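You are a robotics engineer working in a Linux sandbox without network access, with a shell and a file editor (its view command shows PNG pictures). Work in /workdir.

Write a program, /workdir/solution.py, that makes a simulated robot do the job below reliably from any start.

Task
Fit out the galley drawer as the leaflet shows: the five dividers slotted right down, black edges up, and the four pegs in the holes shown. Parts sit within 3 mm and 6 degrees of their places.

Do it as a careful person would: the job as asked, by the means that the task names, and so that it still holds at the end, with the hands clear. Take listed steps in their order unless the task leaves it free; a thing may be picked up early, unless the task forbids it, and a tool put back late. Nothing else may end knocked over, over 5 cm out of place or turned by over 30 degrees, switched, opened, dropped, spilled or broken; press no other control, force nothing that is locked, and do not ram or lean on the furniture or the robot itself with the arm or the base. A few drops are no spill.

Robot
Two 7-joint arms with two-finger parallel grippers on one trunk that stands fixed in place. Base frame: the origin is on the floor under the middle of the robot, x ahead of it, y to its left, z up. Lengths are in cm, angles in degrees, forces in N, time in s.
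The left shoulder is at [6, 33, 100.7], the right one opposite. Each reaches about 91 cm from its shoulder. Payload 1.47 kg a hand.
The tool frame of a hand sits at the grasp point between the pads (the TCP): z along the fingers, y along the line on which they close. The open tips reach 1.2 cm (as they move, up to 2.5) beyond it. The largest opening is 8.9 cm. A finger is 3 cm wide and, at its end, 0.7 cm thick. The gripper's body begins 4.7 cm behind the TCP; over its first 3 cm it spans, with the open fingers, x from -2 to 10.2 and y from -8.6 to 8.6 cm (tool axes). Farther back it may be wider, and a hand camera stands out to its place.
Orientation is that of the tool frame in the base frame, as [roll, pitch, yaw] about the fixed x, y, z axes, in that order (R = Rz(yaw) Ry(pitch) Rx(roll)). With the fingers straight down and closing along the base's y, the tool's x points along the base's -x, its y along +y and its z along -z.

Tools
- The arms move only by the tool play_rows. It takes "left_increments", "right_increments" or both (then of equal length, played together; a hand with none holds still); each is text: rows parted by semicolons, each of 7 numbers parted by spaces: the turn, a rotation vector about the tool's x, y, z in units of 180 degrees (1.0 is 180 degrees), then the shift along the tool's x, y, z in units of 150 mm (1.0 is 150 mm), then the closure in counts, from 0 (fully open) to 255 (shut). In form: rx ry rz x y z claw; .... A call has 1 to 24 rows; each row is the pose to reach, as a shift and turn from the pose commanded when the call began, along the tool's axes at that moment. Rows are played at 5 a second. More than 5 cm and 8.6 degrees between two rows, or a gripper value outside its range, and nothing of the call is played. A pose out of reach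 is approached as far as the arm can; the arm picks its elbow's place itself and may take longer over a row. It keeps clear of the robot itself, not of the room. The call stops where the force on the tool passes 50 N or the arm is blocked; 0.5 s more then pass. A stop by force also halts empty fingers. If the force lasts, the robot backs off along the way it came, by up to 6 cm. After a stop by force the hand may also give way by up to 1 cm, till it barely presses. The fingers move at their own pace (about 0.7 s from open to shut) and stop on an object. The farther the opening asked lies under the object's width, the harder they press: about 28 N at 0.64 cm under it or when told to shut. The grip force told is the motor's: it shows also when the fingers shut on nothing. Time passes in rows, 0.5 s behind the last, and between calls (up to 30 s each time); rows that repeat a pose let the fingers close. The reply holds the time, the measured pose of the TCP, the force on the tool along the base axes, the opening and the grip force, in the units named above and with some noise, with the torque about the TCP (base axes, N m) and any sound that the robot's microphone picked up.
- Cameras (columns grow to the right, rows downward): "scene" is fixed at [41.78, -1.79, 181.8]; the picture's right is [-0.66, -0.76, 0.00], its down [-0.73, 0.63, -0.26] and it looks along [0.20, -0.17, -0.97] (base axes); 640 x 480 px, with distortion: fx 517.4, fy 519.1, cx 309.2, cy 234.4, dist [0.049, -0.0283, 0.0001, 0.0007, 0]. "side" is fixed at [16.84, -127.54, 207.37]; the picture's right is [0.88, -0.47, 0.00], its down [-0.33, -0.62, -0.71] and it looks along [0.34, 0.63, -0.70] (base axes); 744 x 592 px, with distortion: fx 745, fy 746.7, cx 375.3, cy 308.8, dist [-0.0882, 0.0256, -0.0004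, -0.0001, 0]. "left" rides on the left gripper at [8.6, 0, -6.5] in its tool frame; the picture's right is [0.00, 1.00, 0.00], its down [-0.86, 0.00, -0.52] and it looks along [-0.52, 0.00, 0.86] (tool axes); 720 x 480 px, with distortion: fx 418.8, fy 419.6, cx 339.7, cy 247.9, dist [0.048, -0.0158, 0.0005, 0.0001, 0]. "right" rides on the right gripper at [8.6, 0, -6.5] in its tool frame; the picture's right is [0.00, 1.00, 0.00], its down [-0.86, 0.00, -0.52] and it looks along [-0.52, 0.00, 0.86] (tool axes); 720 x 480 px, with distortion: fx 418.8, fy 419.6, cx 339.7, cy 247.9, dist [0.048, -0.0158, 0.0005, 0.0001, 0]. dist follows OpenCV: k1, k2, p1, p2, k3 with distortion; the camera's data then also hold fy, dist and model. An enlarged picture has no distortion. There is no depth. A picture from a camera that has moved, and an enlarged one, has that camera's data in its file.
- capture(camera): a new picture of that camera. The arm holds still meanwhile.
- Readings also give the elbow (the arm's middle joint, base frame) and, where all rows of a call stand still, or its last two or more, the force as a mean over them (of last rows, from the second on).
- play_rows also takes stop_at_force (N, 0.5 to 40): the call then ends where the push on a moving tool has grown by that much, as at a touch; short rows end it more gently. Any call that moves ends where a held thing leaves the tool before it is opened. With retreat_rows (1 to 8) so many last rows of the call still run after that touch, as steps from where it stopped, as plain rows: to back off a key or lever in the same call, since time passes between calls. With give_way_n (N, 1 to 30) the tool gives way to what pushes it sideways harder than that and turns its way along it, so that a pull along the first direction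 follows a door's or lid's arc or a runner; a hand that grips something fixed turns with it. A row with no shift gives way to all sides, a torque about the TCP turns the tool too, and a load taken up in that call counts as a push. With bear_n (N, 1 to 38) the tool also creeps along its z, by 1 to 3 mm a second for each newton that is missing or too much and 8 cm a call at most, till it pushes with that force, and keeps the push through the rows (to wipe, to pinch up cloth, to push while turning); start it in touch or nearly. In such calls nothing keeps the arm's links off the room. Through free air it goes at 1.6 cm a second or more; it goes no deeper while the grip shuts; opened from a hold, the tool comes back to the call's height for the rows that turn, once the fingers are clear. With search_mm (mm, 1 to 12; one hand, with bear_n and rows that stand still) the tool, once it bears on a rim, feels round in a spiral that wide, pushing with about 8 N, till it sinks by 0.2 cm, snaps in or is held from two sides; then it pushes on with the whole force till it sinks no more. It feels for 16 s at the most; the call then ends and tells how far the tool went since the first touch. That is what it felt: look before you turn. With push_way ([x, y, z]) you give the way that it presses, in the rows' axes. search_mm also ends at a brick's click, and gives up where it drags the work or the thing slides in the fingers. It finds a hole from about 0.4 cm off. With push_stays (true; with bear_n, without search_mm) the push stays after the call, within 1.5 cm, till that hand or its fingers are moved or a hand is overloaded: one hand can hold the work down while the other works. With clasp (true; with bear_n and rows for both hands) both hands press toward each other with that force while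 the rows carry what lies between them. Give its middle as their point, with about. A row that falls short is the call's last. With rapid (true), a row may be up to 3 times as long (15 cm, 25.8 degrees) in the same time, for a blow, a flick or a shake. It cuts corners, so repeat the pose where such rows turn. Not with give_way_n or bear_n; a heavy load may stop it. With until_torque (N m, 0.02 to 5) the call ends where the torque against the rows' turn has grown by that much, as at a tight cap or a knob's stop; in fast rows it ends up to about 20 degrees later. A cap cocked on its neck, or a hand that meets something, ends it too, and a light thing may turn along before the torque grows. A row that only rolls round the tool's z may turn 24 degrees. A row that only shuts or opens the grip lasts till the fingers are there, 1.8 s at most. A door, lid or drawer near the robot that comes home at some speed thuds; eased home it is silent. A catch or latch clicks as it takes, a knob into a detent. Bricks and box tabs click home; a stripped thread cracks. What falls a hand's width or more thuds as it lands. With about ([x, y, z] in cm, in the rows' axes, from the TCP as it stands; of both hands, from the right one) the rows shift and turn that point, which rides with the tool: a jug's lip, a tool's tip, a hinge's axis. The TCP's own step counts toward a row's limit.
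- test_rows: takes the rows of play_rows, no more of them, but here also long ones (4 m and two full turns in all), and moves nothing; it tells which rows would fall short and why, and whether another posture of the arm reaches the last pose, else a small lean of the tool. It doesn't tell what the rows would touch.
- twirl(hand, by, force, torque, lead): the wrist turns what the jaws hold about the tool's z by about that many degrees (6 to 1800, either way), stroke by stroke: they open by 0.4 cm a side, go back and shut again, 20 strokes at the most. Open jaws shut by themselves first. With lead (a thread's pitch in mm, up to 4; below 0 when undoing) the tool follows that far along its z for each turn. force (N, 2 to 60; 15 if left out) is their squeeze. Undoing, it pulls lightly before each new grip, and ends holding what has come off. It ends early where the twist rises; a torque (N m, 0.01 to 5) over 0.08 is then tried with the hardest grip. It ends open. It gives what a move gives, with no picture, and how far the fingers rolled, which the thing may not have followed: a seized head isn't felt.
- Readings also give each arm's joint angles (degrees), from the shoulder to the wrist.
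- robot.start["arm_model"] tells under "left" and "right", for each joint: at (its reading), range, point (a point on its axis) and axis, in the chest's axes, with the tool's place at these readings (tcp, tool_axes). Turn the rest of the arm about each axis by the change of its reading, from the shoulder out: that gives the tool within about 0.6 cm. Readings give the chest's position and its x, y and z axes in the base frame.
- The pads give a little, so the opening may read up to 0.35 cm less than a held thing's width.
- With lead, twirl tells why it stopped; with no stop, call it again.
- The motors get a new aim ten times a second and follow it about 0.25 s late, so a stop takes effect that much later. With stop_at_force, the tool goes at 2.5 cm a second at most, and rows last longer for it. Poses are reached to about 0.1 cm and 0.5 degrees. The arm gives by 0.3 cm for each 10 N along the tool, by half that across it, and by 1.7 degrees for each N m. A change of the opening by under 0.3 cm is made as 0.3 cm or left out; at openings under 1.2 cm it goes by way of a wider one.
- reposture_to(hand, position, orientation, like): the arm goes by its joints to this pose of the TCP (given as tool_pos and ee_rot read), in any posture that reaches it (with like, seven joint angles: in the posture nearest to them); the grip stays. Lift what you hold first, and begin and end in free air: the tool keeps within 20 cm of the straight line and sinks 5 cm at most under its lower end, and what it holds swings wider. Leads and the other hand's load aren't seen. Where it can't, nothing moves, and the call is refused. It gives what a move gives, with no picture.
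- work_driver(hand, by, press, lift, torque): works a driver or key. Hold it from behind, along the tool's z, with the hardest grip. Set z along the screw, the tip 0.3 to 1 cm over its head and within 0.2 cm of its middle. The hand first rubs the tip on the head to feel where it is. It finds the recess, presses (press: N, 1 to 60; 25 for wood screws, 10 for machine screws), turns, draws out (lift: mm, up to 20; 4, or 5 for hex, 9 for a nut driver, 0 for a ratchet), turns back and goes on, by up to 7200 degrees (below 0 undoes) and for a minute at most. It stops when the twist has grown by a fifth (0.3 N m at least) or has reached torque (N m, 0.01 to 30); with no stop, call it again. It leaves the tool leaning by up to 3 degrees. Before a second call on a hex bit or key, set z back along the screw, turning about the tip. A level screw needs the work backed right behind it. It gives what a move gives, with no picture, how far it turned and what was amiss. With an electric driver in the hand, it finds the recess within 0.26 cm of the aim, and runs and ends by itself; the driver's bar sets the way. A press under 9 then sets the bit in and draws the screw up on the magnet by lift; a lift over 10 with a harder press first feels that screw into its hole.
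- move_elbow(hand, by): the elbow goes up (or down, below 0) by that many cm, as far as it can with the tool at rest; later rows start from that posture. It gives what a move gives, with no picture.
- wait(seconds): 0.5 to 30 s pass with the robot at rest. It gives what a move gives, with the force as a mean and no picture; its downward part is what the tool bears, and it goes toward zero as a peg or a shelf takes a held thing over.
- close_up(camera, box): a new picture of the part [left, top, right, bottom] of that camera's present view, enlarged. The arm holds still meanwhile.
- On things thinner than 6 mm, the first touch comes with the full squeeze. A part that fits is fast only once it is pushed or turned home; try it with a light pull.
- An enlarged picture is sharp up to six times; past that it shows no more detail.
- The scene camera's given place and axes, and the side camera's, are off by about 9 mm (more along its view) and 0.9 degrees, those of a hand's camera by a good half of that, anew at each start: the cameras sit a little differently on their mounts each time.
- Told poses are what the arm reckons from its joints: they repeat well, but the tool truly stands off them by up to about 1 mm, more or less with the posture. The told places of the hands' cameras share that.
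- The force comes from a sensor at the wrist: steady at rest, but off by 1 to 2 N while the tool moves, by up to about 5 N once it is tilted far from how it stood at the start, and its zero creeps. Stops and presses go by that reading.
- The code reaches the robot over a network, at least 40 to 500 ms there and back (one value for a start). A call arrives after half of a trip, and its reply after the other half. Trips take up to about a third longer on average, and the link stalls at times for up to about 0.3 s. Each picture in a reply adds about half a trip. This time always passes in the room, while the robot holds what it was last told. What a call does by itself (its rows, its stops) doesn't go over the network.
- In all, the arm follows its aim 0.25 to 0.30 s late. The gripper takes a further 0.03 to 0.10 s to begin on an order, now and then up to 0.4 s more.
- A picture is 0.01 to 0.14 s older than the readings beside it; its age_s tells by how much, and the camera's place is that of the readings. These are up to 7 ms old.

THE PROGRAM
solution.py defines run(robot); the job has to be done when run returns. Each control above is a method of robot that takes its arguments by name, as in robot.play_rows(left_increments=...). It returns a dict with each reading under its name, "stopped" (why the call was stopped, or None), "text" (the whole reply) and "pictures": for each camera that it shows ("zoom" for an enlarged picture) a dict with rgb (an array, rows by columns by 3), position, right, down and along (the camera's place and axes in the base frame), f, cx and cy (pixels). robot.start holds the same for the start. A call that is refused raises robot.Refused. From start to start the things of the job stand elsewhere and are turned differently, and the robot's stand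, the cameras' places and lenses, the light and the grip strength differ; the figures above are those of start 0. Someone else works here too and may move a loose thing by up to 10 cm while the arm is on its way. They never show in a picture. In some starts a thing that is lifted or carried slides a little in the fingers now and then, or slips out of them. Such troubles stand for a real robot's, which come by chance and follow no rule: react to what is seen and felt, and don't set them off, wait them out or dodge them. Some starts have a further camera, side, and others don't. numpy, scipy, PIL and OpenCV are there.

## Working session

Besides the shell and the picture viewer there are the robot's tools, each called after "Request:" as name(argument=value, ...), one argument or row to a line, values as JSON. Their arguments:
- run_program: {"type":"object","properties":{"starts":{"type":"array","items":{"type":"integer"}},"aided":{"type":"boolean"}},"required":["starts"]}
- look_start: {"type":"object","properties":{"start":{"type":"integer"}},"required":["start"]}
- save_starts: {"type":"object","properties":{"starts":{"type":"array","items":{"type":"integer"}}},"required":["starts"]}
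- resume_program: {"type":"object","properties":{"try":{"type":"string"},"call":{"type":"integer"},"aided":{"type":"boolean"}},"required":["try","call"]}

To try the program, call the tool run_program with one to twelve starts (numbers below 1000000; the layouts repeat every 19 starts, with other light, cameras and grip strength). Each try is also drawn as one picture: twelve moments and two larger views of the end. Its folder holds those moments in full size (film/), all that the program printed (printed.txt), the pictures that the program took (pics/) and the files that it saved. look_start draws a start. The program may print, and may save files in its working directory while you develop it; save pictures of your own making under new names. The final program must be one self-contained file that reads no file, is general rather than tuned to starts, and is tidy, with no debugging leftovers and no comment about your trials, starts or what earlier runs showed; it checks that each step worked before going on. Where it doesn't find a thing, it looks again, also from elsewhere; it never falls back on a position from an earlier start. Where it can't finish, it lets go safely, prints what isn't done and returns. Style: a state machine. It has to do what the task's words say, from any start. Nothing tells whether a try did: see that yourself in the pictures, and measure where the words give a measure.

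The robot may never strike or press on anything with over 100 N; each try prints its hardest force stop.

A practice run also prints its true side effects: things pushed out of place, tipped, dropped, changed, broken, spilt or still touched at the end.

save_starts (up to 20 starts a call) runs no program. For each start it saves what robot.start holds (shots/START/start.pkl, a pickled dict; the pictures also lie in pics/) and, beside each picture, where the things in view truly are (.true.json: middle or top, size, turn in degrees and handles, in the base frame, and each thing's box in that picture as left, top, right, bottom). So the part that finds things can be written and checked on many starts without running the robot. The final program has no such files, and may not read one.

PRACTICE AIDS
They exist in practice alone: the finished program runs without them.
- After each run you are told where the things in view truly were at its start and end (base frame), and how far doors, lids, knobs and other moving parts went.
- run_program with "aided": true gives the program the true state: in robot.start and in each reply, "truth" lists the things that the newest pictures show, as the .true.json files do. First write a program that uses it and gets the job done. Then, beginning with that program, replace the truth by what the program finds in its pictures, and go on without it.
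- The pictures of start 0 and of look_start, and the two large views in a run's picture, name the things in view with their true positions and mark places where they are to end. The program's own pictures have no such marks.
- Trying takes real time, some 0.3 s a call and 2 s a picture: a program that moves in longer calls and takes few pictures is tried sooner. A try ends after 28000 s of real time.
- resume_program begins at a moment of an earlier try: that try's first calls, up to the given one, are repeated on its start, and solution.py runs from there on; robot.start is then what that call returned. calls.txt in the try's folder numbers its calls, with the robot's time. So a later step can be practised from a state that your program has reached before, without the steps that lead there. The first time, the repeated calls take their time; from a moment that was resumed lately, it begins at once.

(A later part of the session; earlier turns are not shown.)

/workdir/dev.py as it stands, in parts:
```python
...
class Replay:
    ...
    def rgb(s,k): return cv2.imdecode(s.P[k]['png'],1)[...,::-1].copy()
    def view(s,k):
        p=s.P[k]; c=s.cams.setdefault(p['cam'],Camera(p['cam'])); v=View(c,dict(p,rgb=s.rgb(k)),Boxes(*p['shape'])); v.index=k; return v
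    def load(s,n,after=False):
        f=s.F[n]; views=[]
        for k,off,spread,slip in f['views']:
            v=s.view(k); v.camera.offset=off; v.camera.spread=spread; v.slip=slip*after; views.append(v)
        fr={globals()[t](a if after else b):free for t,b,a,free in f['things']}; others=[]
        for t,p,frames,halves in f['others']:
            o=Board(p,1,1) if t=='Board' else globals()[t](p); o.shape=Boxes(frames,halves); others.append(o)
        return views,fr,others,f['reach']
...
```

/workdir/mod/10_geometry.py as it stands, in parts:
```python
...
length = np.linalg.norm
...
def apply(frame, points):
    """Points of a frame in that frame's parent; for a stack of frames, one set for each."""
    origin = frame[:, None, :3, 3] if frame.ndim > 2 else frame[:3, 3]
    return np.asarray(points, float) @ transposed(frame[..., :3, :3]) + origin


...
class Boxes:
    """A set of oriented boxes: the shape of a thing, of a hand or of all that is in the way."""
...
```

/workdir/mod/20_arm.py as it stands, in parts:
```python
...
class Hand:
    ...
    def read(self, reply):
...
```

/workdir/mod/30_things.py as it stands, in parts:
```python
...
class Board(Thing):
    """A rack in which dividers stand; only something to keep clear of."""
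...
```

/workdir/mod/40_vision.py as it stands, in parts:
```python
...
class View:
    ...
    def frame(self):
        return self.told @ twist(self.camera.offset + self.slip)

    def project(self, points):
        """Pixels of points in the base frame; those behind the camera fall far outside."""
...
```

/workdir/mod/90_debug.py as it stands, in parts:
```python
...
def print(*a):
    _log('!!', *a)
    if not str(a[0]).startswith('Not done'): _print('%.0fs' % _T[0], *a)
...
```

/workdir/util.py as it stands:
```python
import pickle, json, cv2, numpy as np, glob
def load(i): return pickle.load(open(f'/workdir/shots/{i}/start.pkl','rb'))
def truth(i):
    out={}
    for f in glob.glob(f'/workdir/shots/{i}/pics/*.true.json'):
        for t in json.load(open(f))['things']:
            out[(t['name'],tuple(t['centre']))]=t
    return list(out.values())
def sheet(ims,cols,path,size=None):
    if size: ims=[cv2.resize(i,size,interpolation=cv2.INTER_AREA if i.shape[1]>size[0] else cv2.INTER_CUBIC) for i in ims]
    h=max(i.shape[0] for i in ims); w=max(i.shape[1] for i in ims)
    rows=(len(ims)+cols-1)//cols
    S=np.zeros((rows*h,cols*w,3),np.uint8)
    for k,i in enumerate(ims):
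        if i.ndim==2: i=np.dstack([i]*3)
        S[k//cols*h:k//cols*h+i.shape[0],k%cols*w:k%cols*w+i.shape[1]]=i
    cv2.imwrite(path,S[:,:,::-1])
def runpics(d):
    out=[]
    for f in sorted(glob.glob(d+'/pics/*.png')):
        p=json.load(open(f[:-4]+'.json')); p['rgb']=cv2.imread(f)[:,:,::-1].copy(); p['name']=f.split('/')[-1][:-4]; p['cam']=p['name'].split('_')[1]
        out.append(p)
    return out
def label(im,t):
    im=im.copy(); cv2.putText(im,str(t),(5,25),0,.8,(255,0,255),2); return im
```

Request:
run_program(
  starts=[1,2,4,6,7,8,10,11,13,14],
  aided=true,
)

```text
start 1: the program ran to its end; ended at 708 s after 423 calls; force stops 0; side effects: none; picture: runs/013_start1/film.png
truly, at the start (base frame, cm): galley drawer middle [71.5, 12.1, 77.9], turned -90.0 degrees; cross divider middle [73.5, 47.4, 76.9], turned -12.0 degrees; cross divider middle [72.5, 42.5, 76.9], turned -12.0 degrees; cross divider middle [71.4, 37.7, 76.9], turned -12.0 degrees; comb divider middle [72.0, -13.0, 76.9], turned 0.0 degrees; comb divider middle [72.0, -18.0, 76.9], turned 0.0 degrees; bowl peg middle [56.3, -18.9, 77.5], turned -137.0 degrees; bowl peg middle [70.1, -33.2, 77.5], turned -102.0 degrees; bowl peg middle [66.0, -31.8, 77.5], turned -90.0 degrees; bowl peg middle [88.8, -24.5, 77.5], turned 8.0 degrees
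truly, at the end (base frame, cm): galley drawer middle [63.7, 10.3, 77.9], turned -90.0 degrees; cross divider middle [64.7, 12.3, 78.1], turned 0.0 degrees; cross divider middle [64.8, 6.4, 78.1], turned 0.0 degrees; cross divider middle [64.8, 0.4, 78.1], turned 0.0 degrees; comb divider middle [68.4, 4.0, 78.1], turned -89.0 degrees; comb divider middle [61.4, 4.1, 81.7], turned -87.0 degrees; bowl peg middle [63.6, -2.7, 78.0], turned -172.0 degrees; bowl peg middle [70.1, -33.2, 77.5], turned -102.0 degrees; bowl peg middle [68.6, 23.9, 78.1], turned -33.0 degrees; bowl peg middle [88.8, -24.5, 77.5], turned 8.0 degrees
END t=707 cpu=69 setbacks=0 open=4

start 2: the program ran to its end; ended at 597 s after 372 calls; force stops 0; side effects: none; picture: runs/013_start2/film.png
truly, at the start (base frame, cm): galley drawer middle [72.3, 9.8, 77.9], turned -87.0 degrees; cross divider middle [66.6, 47.6, 76.9], turned 5.0 degrees; cross divider middle [67.1, 42.6, 76.9], turned 5.0 degrees; cross divider middle [67.5, 37.7, 76.9], turned 5.0 degrees; comb divider middle [72.0, -13.0, 76.9], turned 0.0 degrees; comb divider middle [72.0, -18.0, 76.9], turned 0.0 degrees; bowl peg middle [60.6, -30.1, 77.5], turned -108.0 degrees; bowl peg middle [72.1, -33.0, 77.5], turned -38.0 degrees; bowl peg middle [75.0, -24.3, 78.3], turned -90.0 degrees; bowl peg middle [88.3, -25.1, 75.0], turned -92.0 degrees; parts board middle [67.1, 42.6, 74.9], turned -85.0 degrees
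truly, at the end (base frame, cm): galley drawer middle [64.3, 10.1, 77.9], turned -94.0 degrees; cross divider middle [65.5, 12.0, 78.1], turned -4.0 degrees; cross divider middle [65.0, 6.0, 78.1], turned -4.0 degrees; cross divider middle [64.6, 0.0, 78.1], turned -4.0 degrees; comb divider middle [72.0, -13.0, 76.9], turned 0.0 degrees; comb divider middle [72.0, -18.0, 76.9], turned 0.0 degrees; bowl peg middle [70.4, 23.1, 78.1], turned -38.0 degrees; bowl peg middle [74.5, 32.4, 75.0], turned -34.0 degrees; bowl peg middle [75.0, -24.3, 78.3], turned -90.0 degrees; bowl peg middle [88.3, -25.1, 75.0], turned -92.0 degrees; parts board middle [67.1, 42.6, 74.9], turned -85.0 degrees
237s pick: the cross divider has slipped from the fingers
END t=597 cpu=74 setbacks=1 open=4

start 4: the program ran to its end; ended at 736 s after 401 calls; force stops 0; side effects: none; picture: runs/013_start4/film.png
truly, at the start (base frame, cm): galley drawer middle [68.6, 6.2, 77.9], turned -84.0 degrees; cross divider middle [74.4, 40.7, 76.9], turned -3.0 degrees; cross divider middle [74.1, 35.7, 76.9], turned -3.0 degrees; cross divider middle [73.9, 30.7, 76.9], turned -3.0 degrees; comb divider middle [72.0, -18.0, 76.9], turned 0.0 degrees; comb divider middle [72.0, -23.0, 76.9], turned 0.0 degrees; bowl peg middle [69.4, -43.1, 77.5], turned 146.0 degrees; bowl peg middle [55.8, -24.0, 77.5], turned -137.0 degrees; bowl peg middle [88.9, -27.2, 77.5], turned 24.0 degrees; bowl peg middle [80.6, -39.8, 77.5], turned -65.0 degrees; parts board middle [72.0, -23.5, 74.9], turned -90.0 degrees
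truly, at the end (base frame, cm): galley drawer middle [60.9, 4.4, 77.9], turned -84.0 degrees; cross divider middle [61.6, 6.5, 78.1], turned 6.0 degrees; cross divider middle [62.2, 0.5, 78.1], turned 6.0 degrees; cross divider middle [62.9, -5.4, 78.1], turned 6.0 degrees; comb divider middle [71.3, -14.9, 75.8], turned 1.0 degrees; comb divider middle [66.0, -1.5, 78.1], turned -84.0 degrees; bowl peg middle [64.6, 18.3, 78.1], turned -94.0 degrees; bowl peg middle [64.5, 10.0, 76.6], turned 66.0 degrees; bowl peg middle [88.9, -27.2, 77.5], turned 24.0 degrees; bowl peg middle [80.6, -39.8, 77.5], turned -65.0 degrees
END t=736 cpu=70 setbacks=0 open=4

start 6: the program ran to its end; ended at 891 s after 446 calls; force stops 0; side effects: none; picture: runs/013_start6/film.png
truly, at the start (base frame, cm): galley drawer middle [70.6, 10.3, 77.9], turned -84.0 degrees; cross divider middle [74.2, 48.1, 76.9], turned -15.0 degrees; cross divider middle [72.9, 43.3, 76.9], turned -15.0 degrees; cross divider middle [71.6, 38.4, 76.9], turned -15.0 degrees; comb divider middle [72.0, -13.0, 76.9], turned 0.0 degrees; comb divider middle [72.0, -18.0, 76.9], turned 0.0 degrees; bowl peg middle [56.2, -26.3, 77.5], turned 4.0 degrees; bowl peg middle [65.6, -33.6, 77.5], turned -154.0 degrees; bowl peg middle [86.3, -32.0, 77.5], turned -63.0 degrees; bowl peg middle [91.9, -17.9, 77.5], turned -143.0 degrees; parts board middle [72.0, -18.5, 74.9], turned -90.0 degrees
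truly, at the end (base frame, cm): galley drawer middle [62.7, 10.5, 77.9], turned -91.0 degrees; cross divider middle [63.7, 12.5, 78.1], turned -1.0 degrees; cross divider middle [63.6, 6.5, 78.1], turned -2.0 degrees; cross divider middle [63.5, 0.5, 78.1], turned -1.0 degrees; comb divider middle [67.2, 4.0, 78.1], turned -91.0 degrees; comb divider middle [60.0, 4.2, 78.1], turned -91.0 degrees; bowl peg middle [68.4, 19.6, 76.6], turned -177.0 degrees; bowl peg middle [71.7, -21.8, 76.8], turned 148.0 degrees; bowl peg middle [63.7, 24.0, 76.6], turned -101.0 degrees; bowl peg middle [91.9, -17.9, 77.5], turned -143.0 degrees
733s carry: the peg has slipped from the fingers
END t=890 cpu=77 setbacks=1 open=4

start 7: the program ran to its end; ended at 551 s after 333 calls; force stops 0; side effects: none; picture: runs/013_start7/film.png
truly, at the start (base frame, cm): galley drawer middle [67.9, 11.0, 77.9], turned -88.0 degrees; cross divider middle [75.9, 48.5, 76.9], turned -28.0 degrees; cross divider middle [73.6, 44.1, 76.9], turned -28.0 degrees; cross divider middle [71.2, 39.7, 76.9], turned -28.0 degrees; comb divider middle [72.0, -13.0, 76.9], turned 0.0 degrees; comb divider middle [72.0, -18.0, 76.9], turned 0.0 degrees; bowl peg middle [57.5, -25.0, 77.5], turned 13.0 degrees; bowl peg middle [66.9, -31.4, 77.5], turned -54.0 degrees; bowl peg middle [83.3, -34.8, 77.5], turned 134.0 degrees; bowl peg middle [79.3, -29.0, 77.5], turned 4.0 degrees
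truly, at the end (base frame, cm): galley drawer middle [60.1, 9.2, 77.9], turned -88.0 degrees; cross divider middle [60.6, 9.5, 81.4], turned 8.0 degrees; cross divider middle [61.3, 5.2, 78.1], turned 2.0 degrees; cross divider middle [61.4, -0.7, 78.1], turned 2.0 degrees; comb divider middle [72.0, -13.0, 76.9], turned 0.0 degrees; comb divider middle [72.0, -18.0, 76.9], turned 0.0 degrees; bowl peg middle [64.5, 23.5, 78.9], turned 67.0 degrees; bowl peg middle [90.1, -45.7, 75.0], turned 142.0 degrees; bowl peg middle [83.4, -34.7, 77.5], turned 137.0 degrees; bowl peg middle [79.3, -29.0, 77.5], turned 4.0 degrees
END t=550 cpu=62 setbacks=0 open=4

start 8: the program ran to its end; ended at 423 s after 200 calls; force stops 0; side effects: none; picture: runs/013_start8/film.png
truly, at the start (base frame, cm): galley drawer middle [70.9, -0.4, 77.9], turned -87.0 degrees; cross divider middle [75.0, 38.4, 76.9], turned -3.0 degrees; cross divider middle [74.8, 33.4, 76.9], turned -3.0 degrees; cross divider middle [74.6, 28.5, 76.9], turned -3.0 degrees; comb divider middle [72.0, -23.0, 76.9], turned 0.0 degrees; comb divider middle [72.0, -28.0, 76.9], turned 0.0 degrees; bowl peg middle [56.3, -26.0, 77.5], turned -164.0 degrees; bowl peg middle [65.7, -40.3, 77.5], turned -49.0 degrees; bowl peg middle [75.1, -39.9, 77.5], turned 96.0 degrees; bowl peg middle [92.6, -31.4, 77.5], turned -63.0 degrees
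truly, at the end (base frame, cm): galley drawer middle [63.4, -0.1, 77.9], turned -86.0 degrees; cross divider middle [75.0, 38.5, 76.9], turned -3.0 degrees; cross divider middle [64.7, -4.0, 78.1], turned 4.0 degrees; cross divider middle [65.1, -10.0, 78.1], turned 4.0 degrees; comb divider middle [72.0, -23.0, 76.9], turned 0.0 degrees; comb divider middle [72.0, -28.0, 76.9], turned 0.0 degrees; bowl peg middle [56.3, -26.0, 77.5], turned -164.0 degrees; bowl peg middle [65.7, -40.3, 77.5], turned -49.0 degrees; bowl peg middle [75.1, -39.9, 77.5], turned 96.0 degrees; bowl peg middle [92.6, -31.4, 77.5], turned -63.0 degrees
214s pick: the cross divider has slipped from the fingers
415s pick: the cross divider has slipped from the fingers
END t=423 cpu=70 setbacks=2 open=7

start 10: the program ran to its end; ended at 581 s after 368 calls; force stops 0; side effects: none; picture: runs/013_start10/film.png
truly, at the start (base frame, cm): galley drawer middle [73.6, -5.2, 77.9], turned -7.0 degrees; cross divider middle [68.0, 27.8, 76.9], turned 0.0 degrees; cross divider middle [68.0, 22.8, 76.9], turned 0.0 degrees; cross divider middle [67.9, 17.8, 76.9], turned 0.0 degrees; comb divider middle [73.6, -27.6, 76.9], turned -7.0 degrees; comb divider middle [73.0, -32.5, 76.9], turned -7.0 degrees; bowl peg middle [61.6, -47.4, 77.5], turned 81.0 degrees; bowl peg middle [68.9, -53.5, 77.5], turned -21.0 degrees; bowl peg middle [75.0, -50.3, 77.5], turned 21.0 degrees; bowl peg middle [92.1, -43.3, 77.5], turned -148.0 degrees
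truly, at the end (base frame, cm): galley drawer middle [65.7, -7.2, 77.9], turned -7.0 degrees; cross divider middle [69.8, -6.6, 78.1], turned -97.0 degrees; cross divider middle [63.8, -6.0, 78.1], turned -97.0 degrees; cross divider middle [75.7, -7.3, 78.1], turned 83.0 degrees; comb divider middle [73.6, -27.6, 76.9], turned -7.0 degrees; comb divider middle [72.3, -32.5, 77.6], turned -7.0 degrees; bowl peg middle [52.9, -0.6, 78.1], turned 94.0 degrees; bowl peg middle [62.7, -18.5, 85.3], turned -28.0 degrees; bowl peg middle [75.0, -50.3, 77.5], turned 21.0 degrees; bowl peg middle [92.1, -43.3, 77.5], turned -148.0 degrees
END t=581 cpu=63 setbacks=0 open=4

start 11: the program ran to its end; ended at 497 s after 324 calls; force stops 0; side effects: none; picture: runs/013_start11/film.png
truly, at the start (base frame, cm): galley drawer middle [73.2, -5.2, 77.9], turned -87.0 degrees; cross divider middle [70.4, 32.5, 76.9], turned 2.0 degrees; cross divider middle [70.6, 27.5, 76.9], turned 2.0 degrees; cross divider middle [70.8, 22.5, 76.9], turned 2.0 degrees; comb divider middle [72.0, -28.0, 76.9], turned 0.0 degrees; comb divider middle [72.0, -33.0, 76.9], turned 0.0 degrees; bowl peg middle [55.4, -34.6, 77.5], turned 95.0 degrees; bowl peg middle [71.1, -44.8, 77.5], turned -168.0 degrees; bowl peg middle [76.2, -48.3, 77.5], turned -99.0 degrees; bowl peg middle [89.3, -34.6, 77.5], turned 107.0 degrees; parts board middle [72.0, -33.5, 74.9], turned -90.0 degrees
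truly, at the end (base frame, cm): galley drawer middle [65.7, -4.9, 77.9], turned -86.0 degrees; cross divider middle [67.5, -14.8, 78.1], turned 4.0 degrees; cross divider middle [70.7, 27.6, 76.9], turned 2.0 degrees; cross divider middle [67.1, -8.8, 78.1], turned 4.0 degrees; comb divider middle [72.0, -28.0, 76.9], turned 0.0 degrees; comb divider middle [72.0, -33.0, 76.9], turned 0.0 degrees; bowl peg middle [69.8, 9.0, 78.1], turned -160.0 degrees; bowl peg middle [69.9, 8.9, 85.1], turned -67.0 degrees; bowl peg middle [76.2, -48.3, 77.5], turned -99.0 degrees; bowl peg middle [89.3, -34.6, 77.5], turned 107.0 degrees
END t=497 cpu=63 setbacks=0 open=4

start 13: the program ran to its end; ended at 683 s after 403 calls; force stops 0; side effects: none; picture: runs/013_start13/film.png
truly, at the start (base frame, cm): galley drawer middle [70.9, 1.0, 77.9], turned -81.0 degrees; cross divider middle [72.4, 39.7, 76.9], turned -20.0 degrees; cross divider middle [70.7, 35.0, 76.9], turned -20.0 degrees; cross divider middle [69.0, 30.3, 76.9], turned -20.0 degrees; comb divider middle [72.0, -23.0, 76.9], turned 0.0 degrees; comb divider middle [72.0, -28.0, 76.9], turned 0.0 degrees; bowl peg middle [60.3, -41.3, 77.5], turned -133.0 degrees; bowl peg middle [58.0, -36.2, 77.5], turned 133.0 degrees; bowl peg middle [68.9, -38.3, 77.5], turned -10.0 degrees; bowl peg middle [88.0, -39.7, 77.5], turned 148.0 degrees; parts board middle [70.7, 35.0, 74.9], turned -110.0 degrees
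truly, at the end (base frame, cm): galley drawer middle [63.2, 1.1, 77.9], turned -81.0 degrees; cross divider middle [63.9, 3.3, 78.1], turned 9.0 degrees; cross divider middle [64.8, -2.6, 78.1], turned 9.0 degrees; cross divider middle [65.8, -8.5, 78.1], turned 9.0 degrees; comb divider middle [72.0, -23.0, 76.9], turned 0.0 degrees; comb divider middle [68.8, -4.4, 78.1], turned -81.0 degrees; bowl peg middle [60.3, -41.3, 77.5], turned -133.0 degrees; bowl peg middle [58.0, -36.2, 77.5], turned 133.0 degrees; bowl peg middle [61.4, 11.5, 79.1], turned 81.0 degrees; bowl peg middle [68.5, 14.8, 76.6], turned -79.0 degrees; parts board middle [70.7, 35.0, 74.9], turned -110.0 degrees
542s choose: no peg can be brought to its place
END t=683 cpu=90 setbacks=1 open=4

start 14: the program ran to its end; ended at 678 s after 336 calls; force stops 0; side effects: none; picture: runs/013_start14/film.png
truly, at the start (base frame, cm): galley drawer middle [72.1, 1.2, 77.9], turned -90.0 degrees; cross divider middle [68.7, 36.3, 76.9], turned 0.0 degrees; cross divider middle [68.8, 31.3, 76.9], turned 0.0 degrees; cross divider middle [68.8, 26.3, 76.9], turned 0.0 degrees; comb divider middle [72.8, -21.9, 76.9], turned -2.0 degrees; comb divider middle [72.6, -26.9, 76.9], turned -2.0 degrees; bowl peg middle [53.7, -27.1, 77.5], turned -145.0 degrees; bowl peg middle [57.0, -40.9, 77.5], turned -91.0 degrees; bowl peg middle [74.2, -46.7, 77.5], turned 14.0 degrees; bowl peg middle [91.5, -37.3, 77.5], turned -1.0 degrees; parts board middle [72.6, -27.4, 74.9], turned -92.0 degrees
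truly, at the end (base frame, cm): galley drawer middle [64.4, 1.0, 77.9], turned -89.0 degrees; cross divider middle [65.5, -3.0, 78.1], turned 1.0 degrees; cross divider middle [64.9, 0.2, 78.6], turned 2.0 degrees; cross divider middle [65.6, -9.0, 78.1], turned 1.0 degrees; comb divider middle [72.8, -21.9, 76.9], turned -2.0 degrees; comb divider middle [72.6, -26.9, 76.9], turned -2.0 degrees; bowl peg middle [65.2, 12.8, 76.6], turned -56.0 degrees; bowl peg middle [70.1, 11.0, 76.6], turned 148.0 degrees; bowl peg middle [74.2, -46.7, 77.5], turned 14.0 degrees; bowl peg middle [91.5, -37.3, 77.5], turned -1.0 degrees; parts board middle [68.8, 31.3, 74.9], turned -90.0 degrees
END t=677 cpu=65 setbacks=0 open=4
```

```bash
cd /workdir && cat >> dev.py <<'EOF'

class Data(Replay):
    def __init__(s,run,start):
        Replay.__init__(s,run,start); s.D=pickle.load(open(s.dir+'/data.pkl','rb'))
    def case(s,n):
        d=s.D[n]; views=[s.view(k) for k in d['views']]
        for v in views: v.camera.offset,v.camera.spread=d['cams'][v.camera.name]
        things=[]
        for t,p,frames,halves,seated in d['things']:
            o=Board(p,1,1) if t=='Board' else globals()[t](p); o.shape=Boxes(frames,halves); o.seated=seated; things.append(o)
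        return views,things,d
    def crop(s,v,c,cm=16,px=300):
        u=v.project(np.array([c]))[0].astype(int); r=int(v.focal[0]*cm/length(v.frame[:3,3]-c))
        im=cv2.copyMakeBorder(s.rgb(v.index),2000,2000,2000,2000,0)[2000+u[1]-r:2000+u[1]+r,2000+u[0]-r:2000+u[0]+r]
        return cv2.resize(im,(px,px),interpolation=cv2.INTER_AREA)
EOF
cat > tmp/a1.py <<'EOF'
exec(open('/workdir/dev.py').read())
ims=[]
for st in (1,2,4,6,7,10,11,13,14):
    R=Data(13,st); views,things,d=R.case(len(R.D)-1)
    v=[v for v in views if v.camera.name=='scene'][0]; ims.append(label(R.crop(v,things[0].position+[3,-3,4],32,460),st))
    if st==1: print(d['truth'][:2] if isinstance(d['truth'],list) else str(d['truth'])[:600],[v.camera.name for v in views])
sheet(ims,3,'tmp/a.png')
EOF
python tmp/a1.py; for s in 2 6 8; do ./lg 13 $s SLIP 3 0 2 | cut -c1-150; done
```

```text
[{'name': 'galley drawer', 'centre': [63.7, 10.3, 77.9], 'size': [36.0, 26.1, 7.8], 'yaw': -90.0, 'tilt': 0, 'foot_top_z': [74.0, 81.8]}, {'name': 'cross divider', 'centre': [64.7, 12.3, 78.1], 'size': [22.5, 0.6, 5.0], 'yaw': 0.0, 'tilt': 1, 'foot_top_z': [75.6, 80.6]}] ['scene', 'side', 'scene', 'side', 'left', 'left', 'left', 'right', 'right', 'right']
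 231.9 slide left True to [65.89 42.49 86.6] err [-0.04 0.03 -0.01] rot 0.24 F [0.4 0.2 0.2] w 2.6 slack 10.9
 236.2 slide left True to [65.89 42.57 79.61] err [-0.01 -0.07 0.02] rot 0.26 F [0.3 0.3 0.6] w 2.6 slack 11.7
 237.2 grip left 0 -> 0.64 [0.1 0.2 0.6]
 237.2 SLIP in play_rows ('left', array([65.9, 42.5, 84.1]), array([-0. , 0.01, -1.])) ('right', array([35. , -43. , 101.1]), array([0.18, -0. , -0.98
 728.0 grip right 0 -> 2.0 [0.2 0.8 -0.6]
 731.9 slide right True to [63.46 -33.57 88.26] err [-0.03 0.02 -0.01] rot 0.10 F [0.2 0.9 -0.7] w 2.0 slack 30.3
 733.4 repose right True [62. -34. 93.] dq 1 w 2.0
 733.4 SLIP in reposture_to ('left', array([35.1, 43.1, 100.8]), array([0.17, -0. , -0.99])) ('right', array([69.7, -17. , 91.9]), array([0.65, 0.26, 
 207.4 slide left True to [71.06 33.61 86.02] err [-0.01 -0.03 -0.06] rot 0.36 F [0.2 1. -0.1] w 2.56 slack 14.3
 212.1 slide left True to [73.22 33.53 79.37] err [0.03 0.06 0.04] rot 0.24 F [0.2 1.8 -0.7] w 2.56 slack 12.5
 213.6 grip left 0 -> 0.64 [0.1 0.8 -0.4]
 213.6 SLIP in play_rows ('left', array([73.2, 33.6, 86.6]), array([0.31, -0.01, -0.95])) ('right', array([35. , -43. , 100.9]), array([0.18, -0. , -0
--
 408.6 slide left True to [72.48 38.57 86.05] err [0.03 -0.02 -0.03] rot 0.17 F [-0.2 1.8 -0.3] w 2.6 slack 12.6
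 413.2 slide left True to [74.64 38.49 79.39] err [-0.04 0.04 -0.03] rot 0.17 F [-0.4 1.3 0.] w 2.6 slack 10.9
 414.7 grip left 0 -> 0.64 [-0.4 1.2 0.]
 414.7 SLIP in play_rows ('left', array([74.6, 38.5, 84.4]), array([0.31, -0.01, -0.95])) ('right', array([35. , -43. , 100.9]), array([0.17, 0. , -0.
```

View /workdir/tmp/a.png

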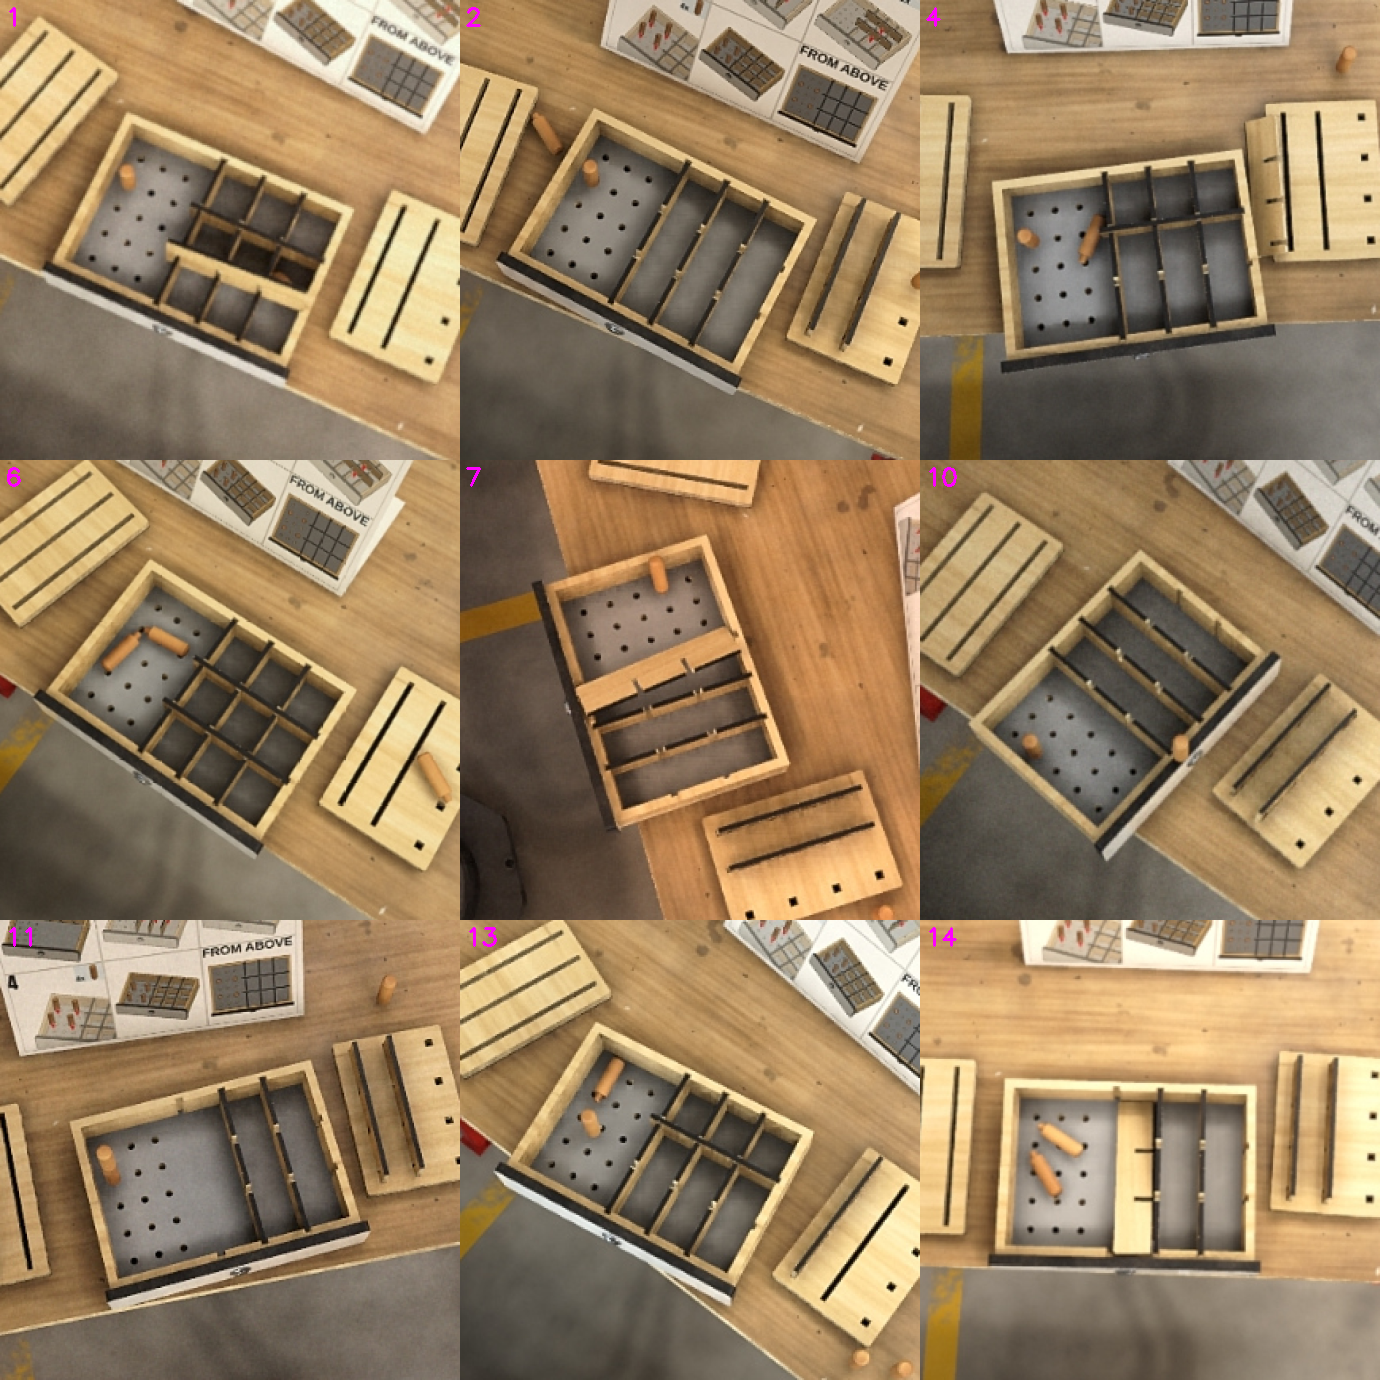

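```bash
cd /workdir && cat > tmp/a1.py <<'EOF'
exec(open('/workdir/dev.py').read())
def col(R,v,P):
    u=v.project(np.array(P)); 
    if not ((u>4)&(u<v.size-5)).all(): return None
    rgb=R.rgb(v.index).astype(float); c=np.median(rgb[u[:,1].round().astype(int),u[:,0].round().astype(int)],0); l=np.log(c+10)
    return '(%.2f %.2f %.2f)'%(l[0]-l[1],l[1]-l[2],l[0])
for st in (2,6,7,14):
    R=Data(13,st); views,things,d=R.case(len(R.D)-1); dr=things[0]
    pegs=[t for t in d['truth'] if t['name']=='bowl peg' and t['tilt']>60]
    for v in views[:1]+views[-4:-2]:
        print(st,v.camera.name,'table',col(R,v,[(88,y,74) for y in range(-20,10,3)]),'rim',col(R,v,apply(dr.pose,[(u,11.4,6.8) for u in range(-12,-3)])),'floor',col(R,v,apply(dr.pose,[(-12,y,1.6) for y in (-6,-2,2,6)])),'pegs',*[col(R,v,[p['centre']]) for p in pegs])
EOF
python tmp/a1.py
```

```text
2 scene table (0.24 0.39 5.14) rim (0.15 0.33 5.46) floor (0.05 0.08 5.01) pegs (0.40 0.55 5.21) (0.33 0.47 5.43)
2 left table (0.26 0.34 5.22) rim (0.16 0.32 5.48) floor (0.09 0.09 5.14) pegs (0.37 0.59 5.14) (0.47 0.67 4.97)
2 right table None rim (0.10 0.30 5.44) floor (0.01 0.06 4.95) pegs (0.33 0.56 5.06) None
6 scene table (0.23 0.39 5.27) rim (0.11 0.34 5.51) floor (0.03 0.09 4.98) pegs (0.34 0.54 5.36) (0.29 0.51 5.46) (0.35 0.52 5.38)
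6 left table (0.18 0.31 5.28) rim (0.07 0.27 5.49) floor (0.01 0.05 5.07) pegs (0.30 0.48 5.30) None (0.34 0.52 5.20)
6 right table None rim (0.14 0.34 5.56) floor (0.08 0.11 5.01) pegs (0.35 0.53 5.44) None (0.41 0.62 5.32)
7 scene table (0.35 0.43 5.28) rim (0.21 0.36 5.58) floor (0.16 0.13 5.10) pegs (0.42 0.58 5.50)
7 left table None rim None floor None pegs (0.34 0.47 5.46)
7 right table None rim None floor None pegs None
14 scene table (0.22 0.35 5.49) rim (0.01 0.22 5.58) floor (0.13 0.31 5.29) pegs (0.36 0.51 5.50) (0.19 0.44 5.58)
14 left table (0.18 0.29 5.44) rim (0.03 0.19 5.56) floor (0.28 0.33 5.10) pegs (0.40 0.57 5.29) (0.26 0.44 5.49)
14 right table (0.18 0.31 5.35) rim (0.06 0.23 5.47) floor (0.18 0.44 5.24) pegs (0.35 0.54 5.32) (0.23 0.43 5.47)
```

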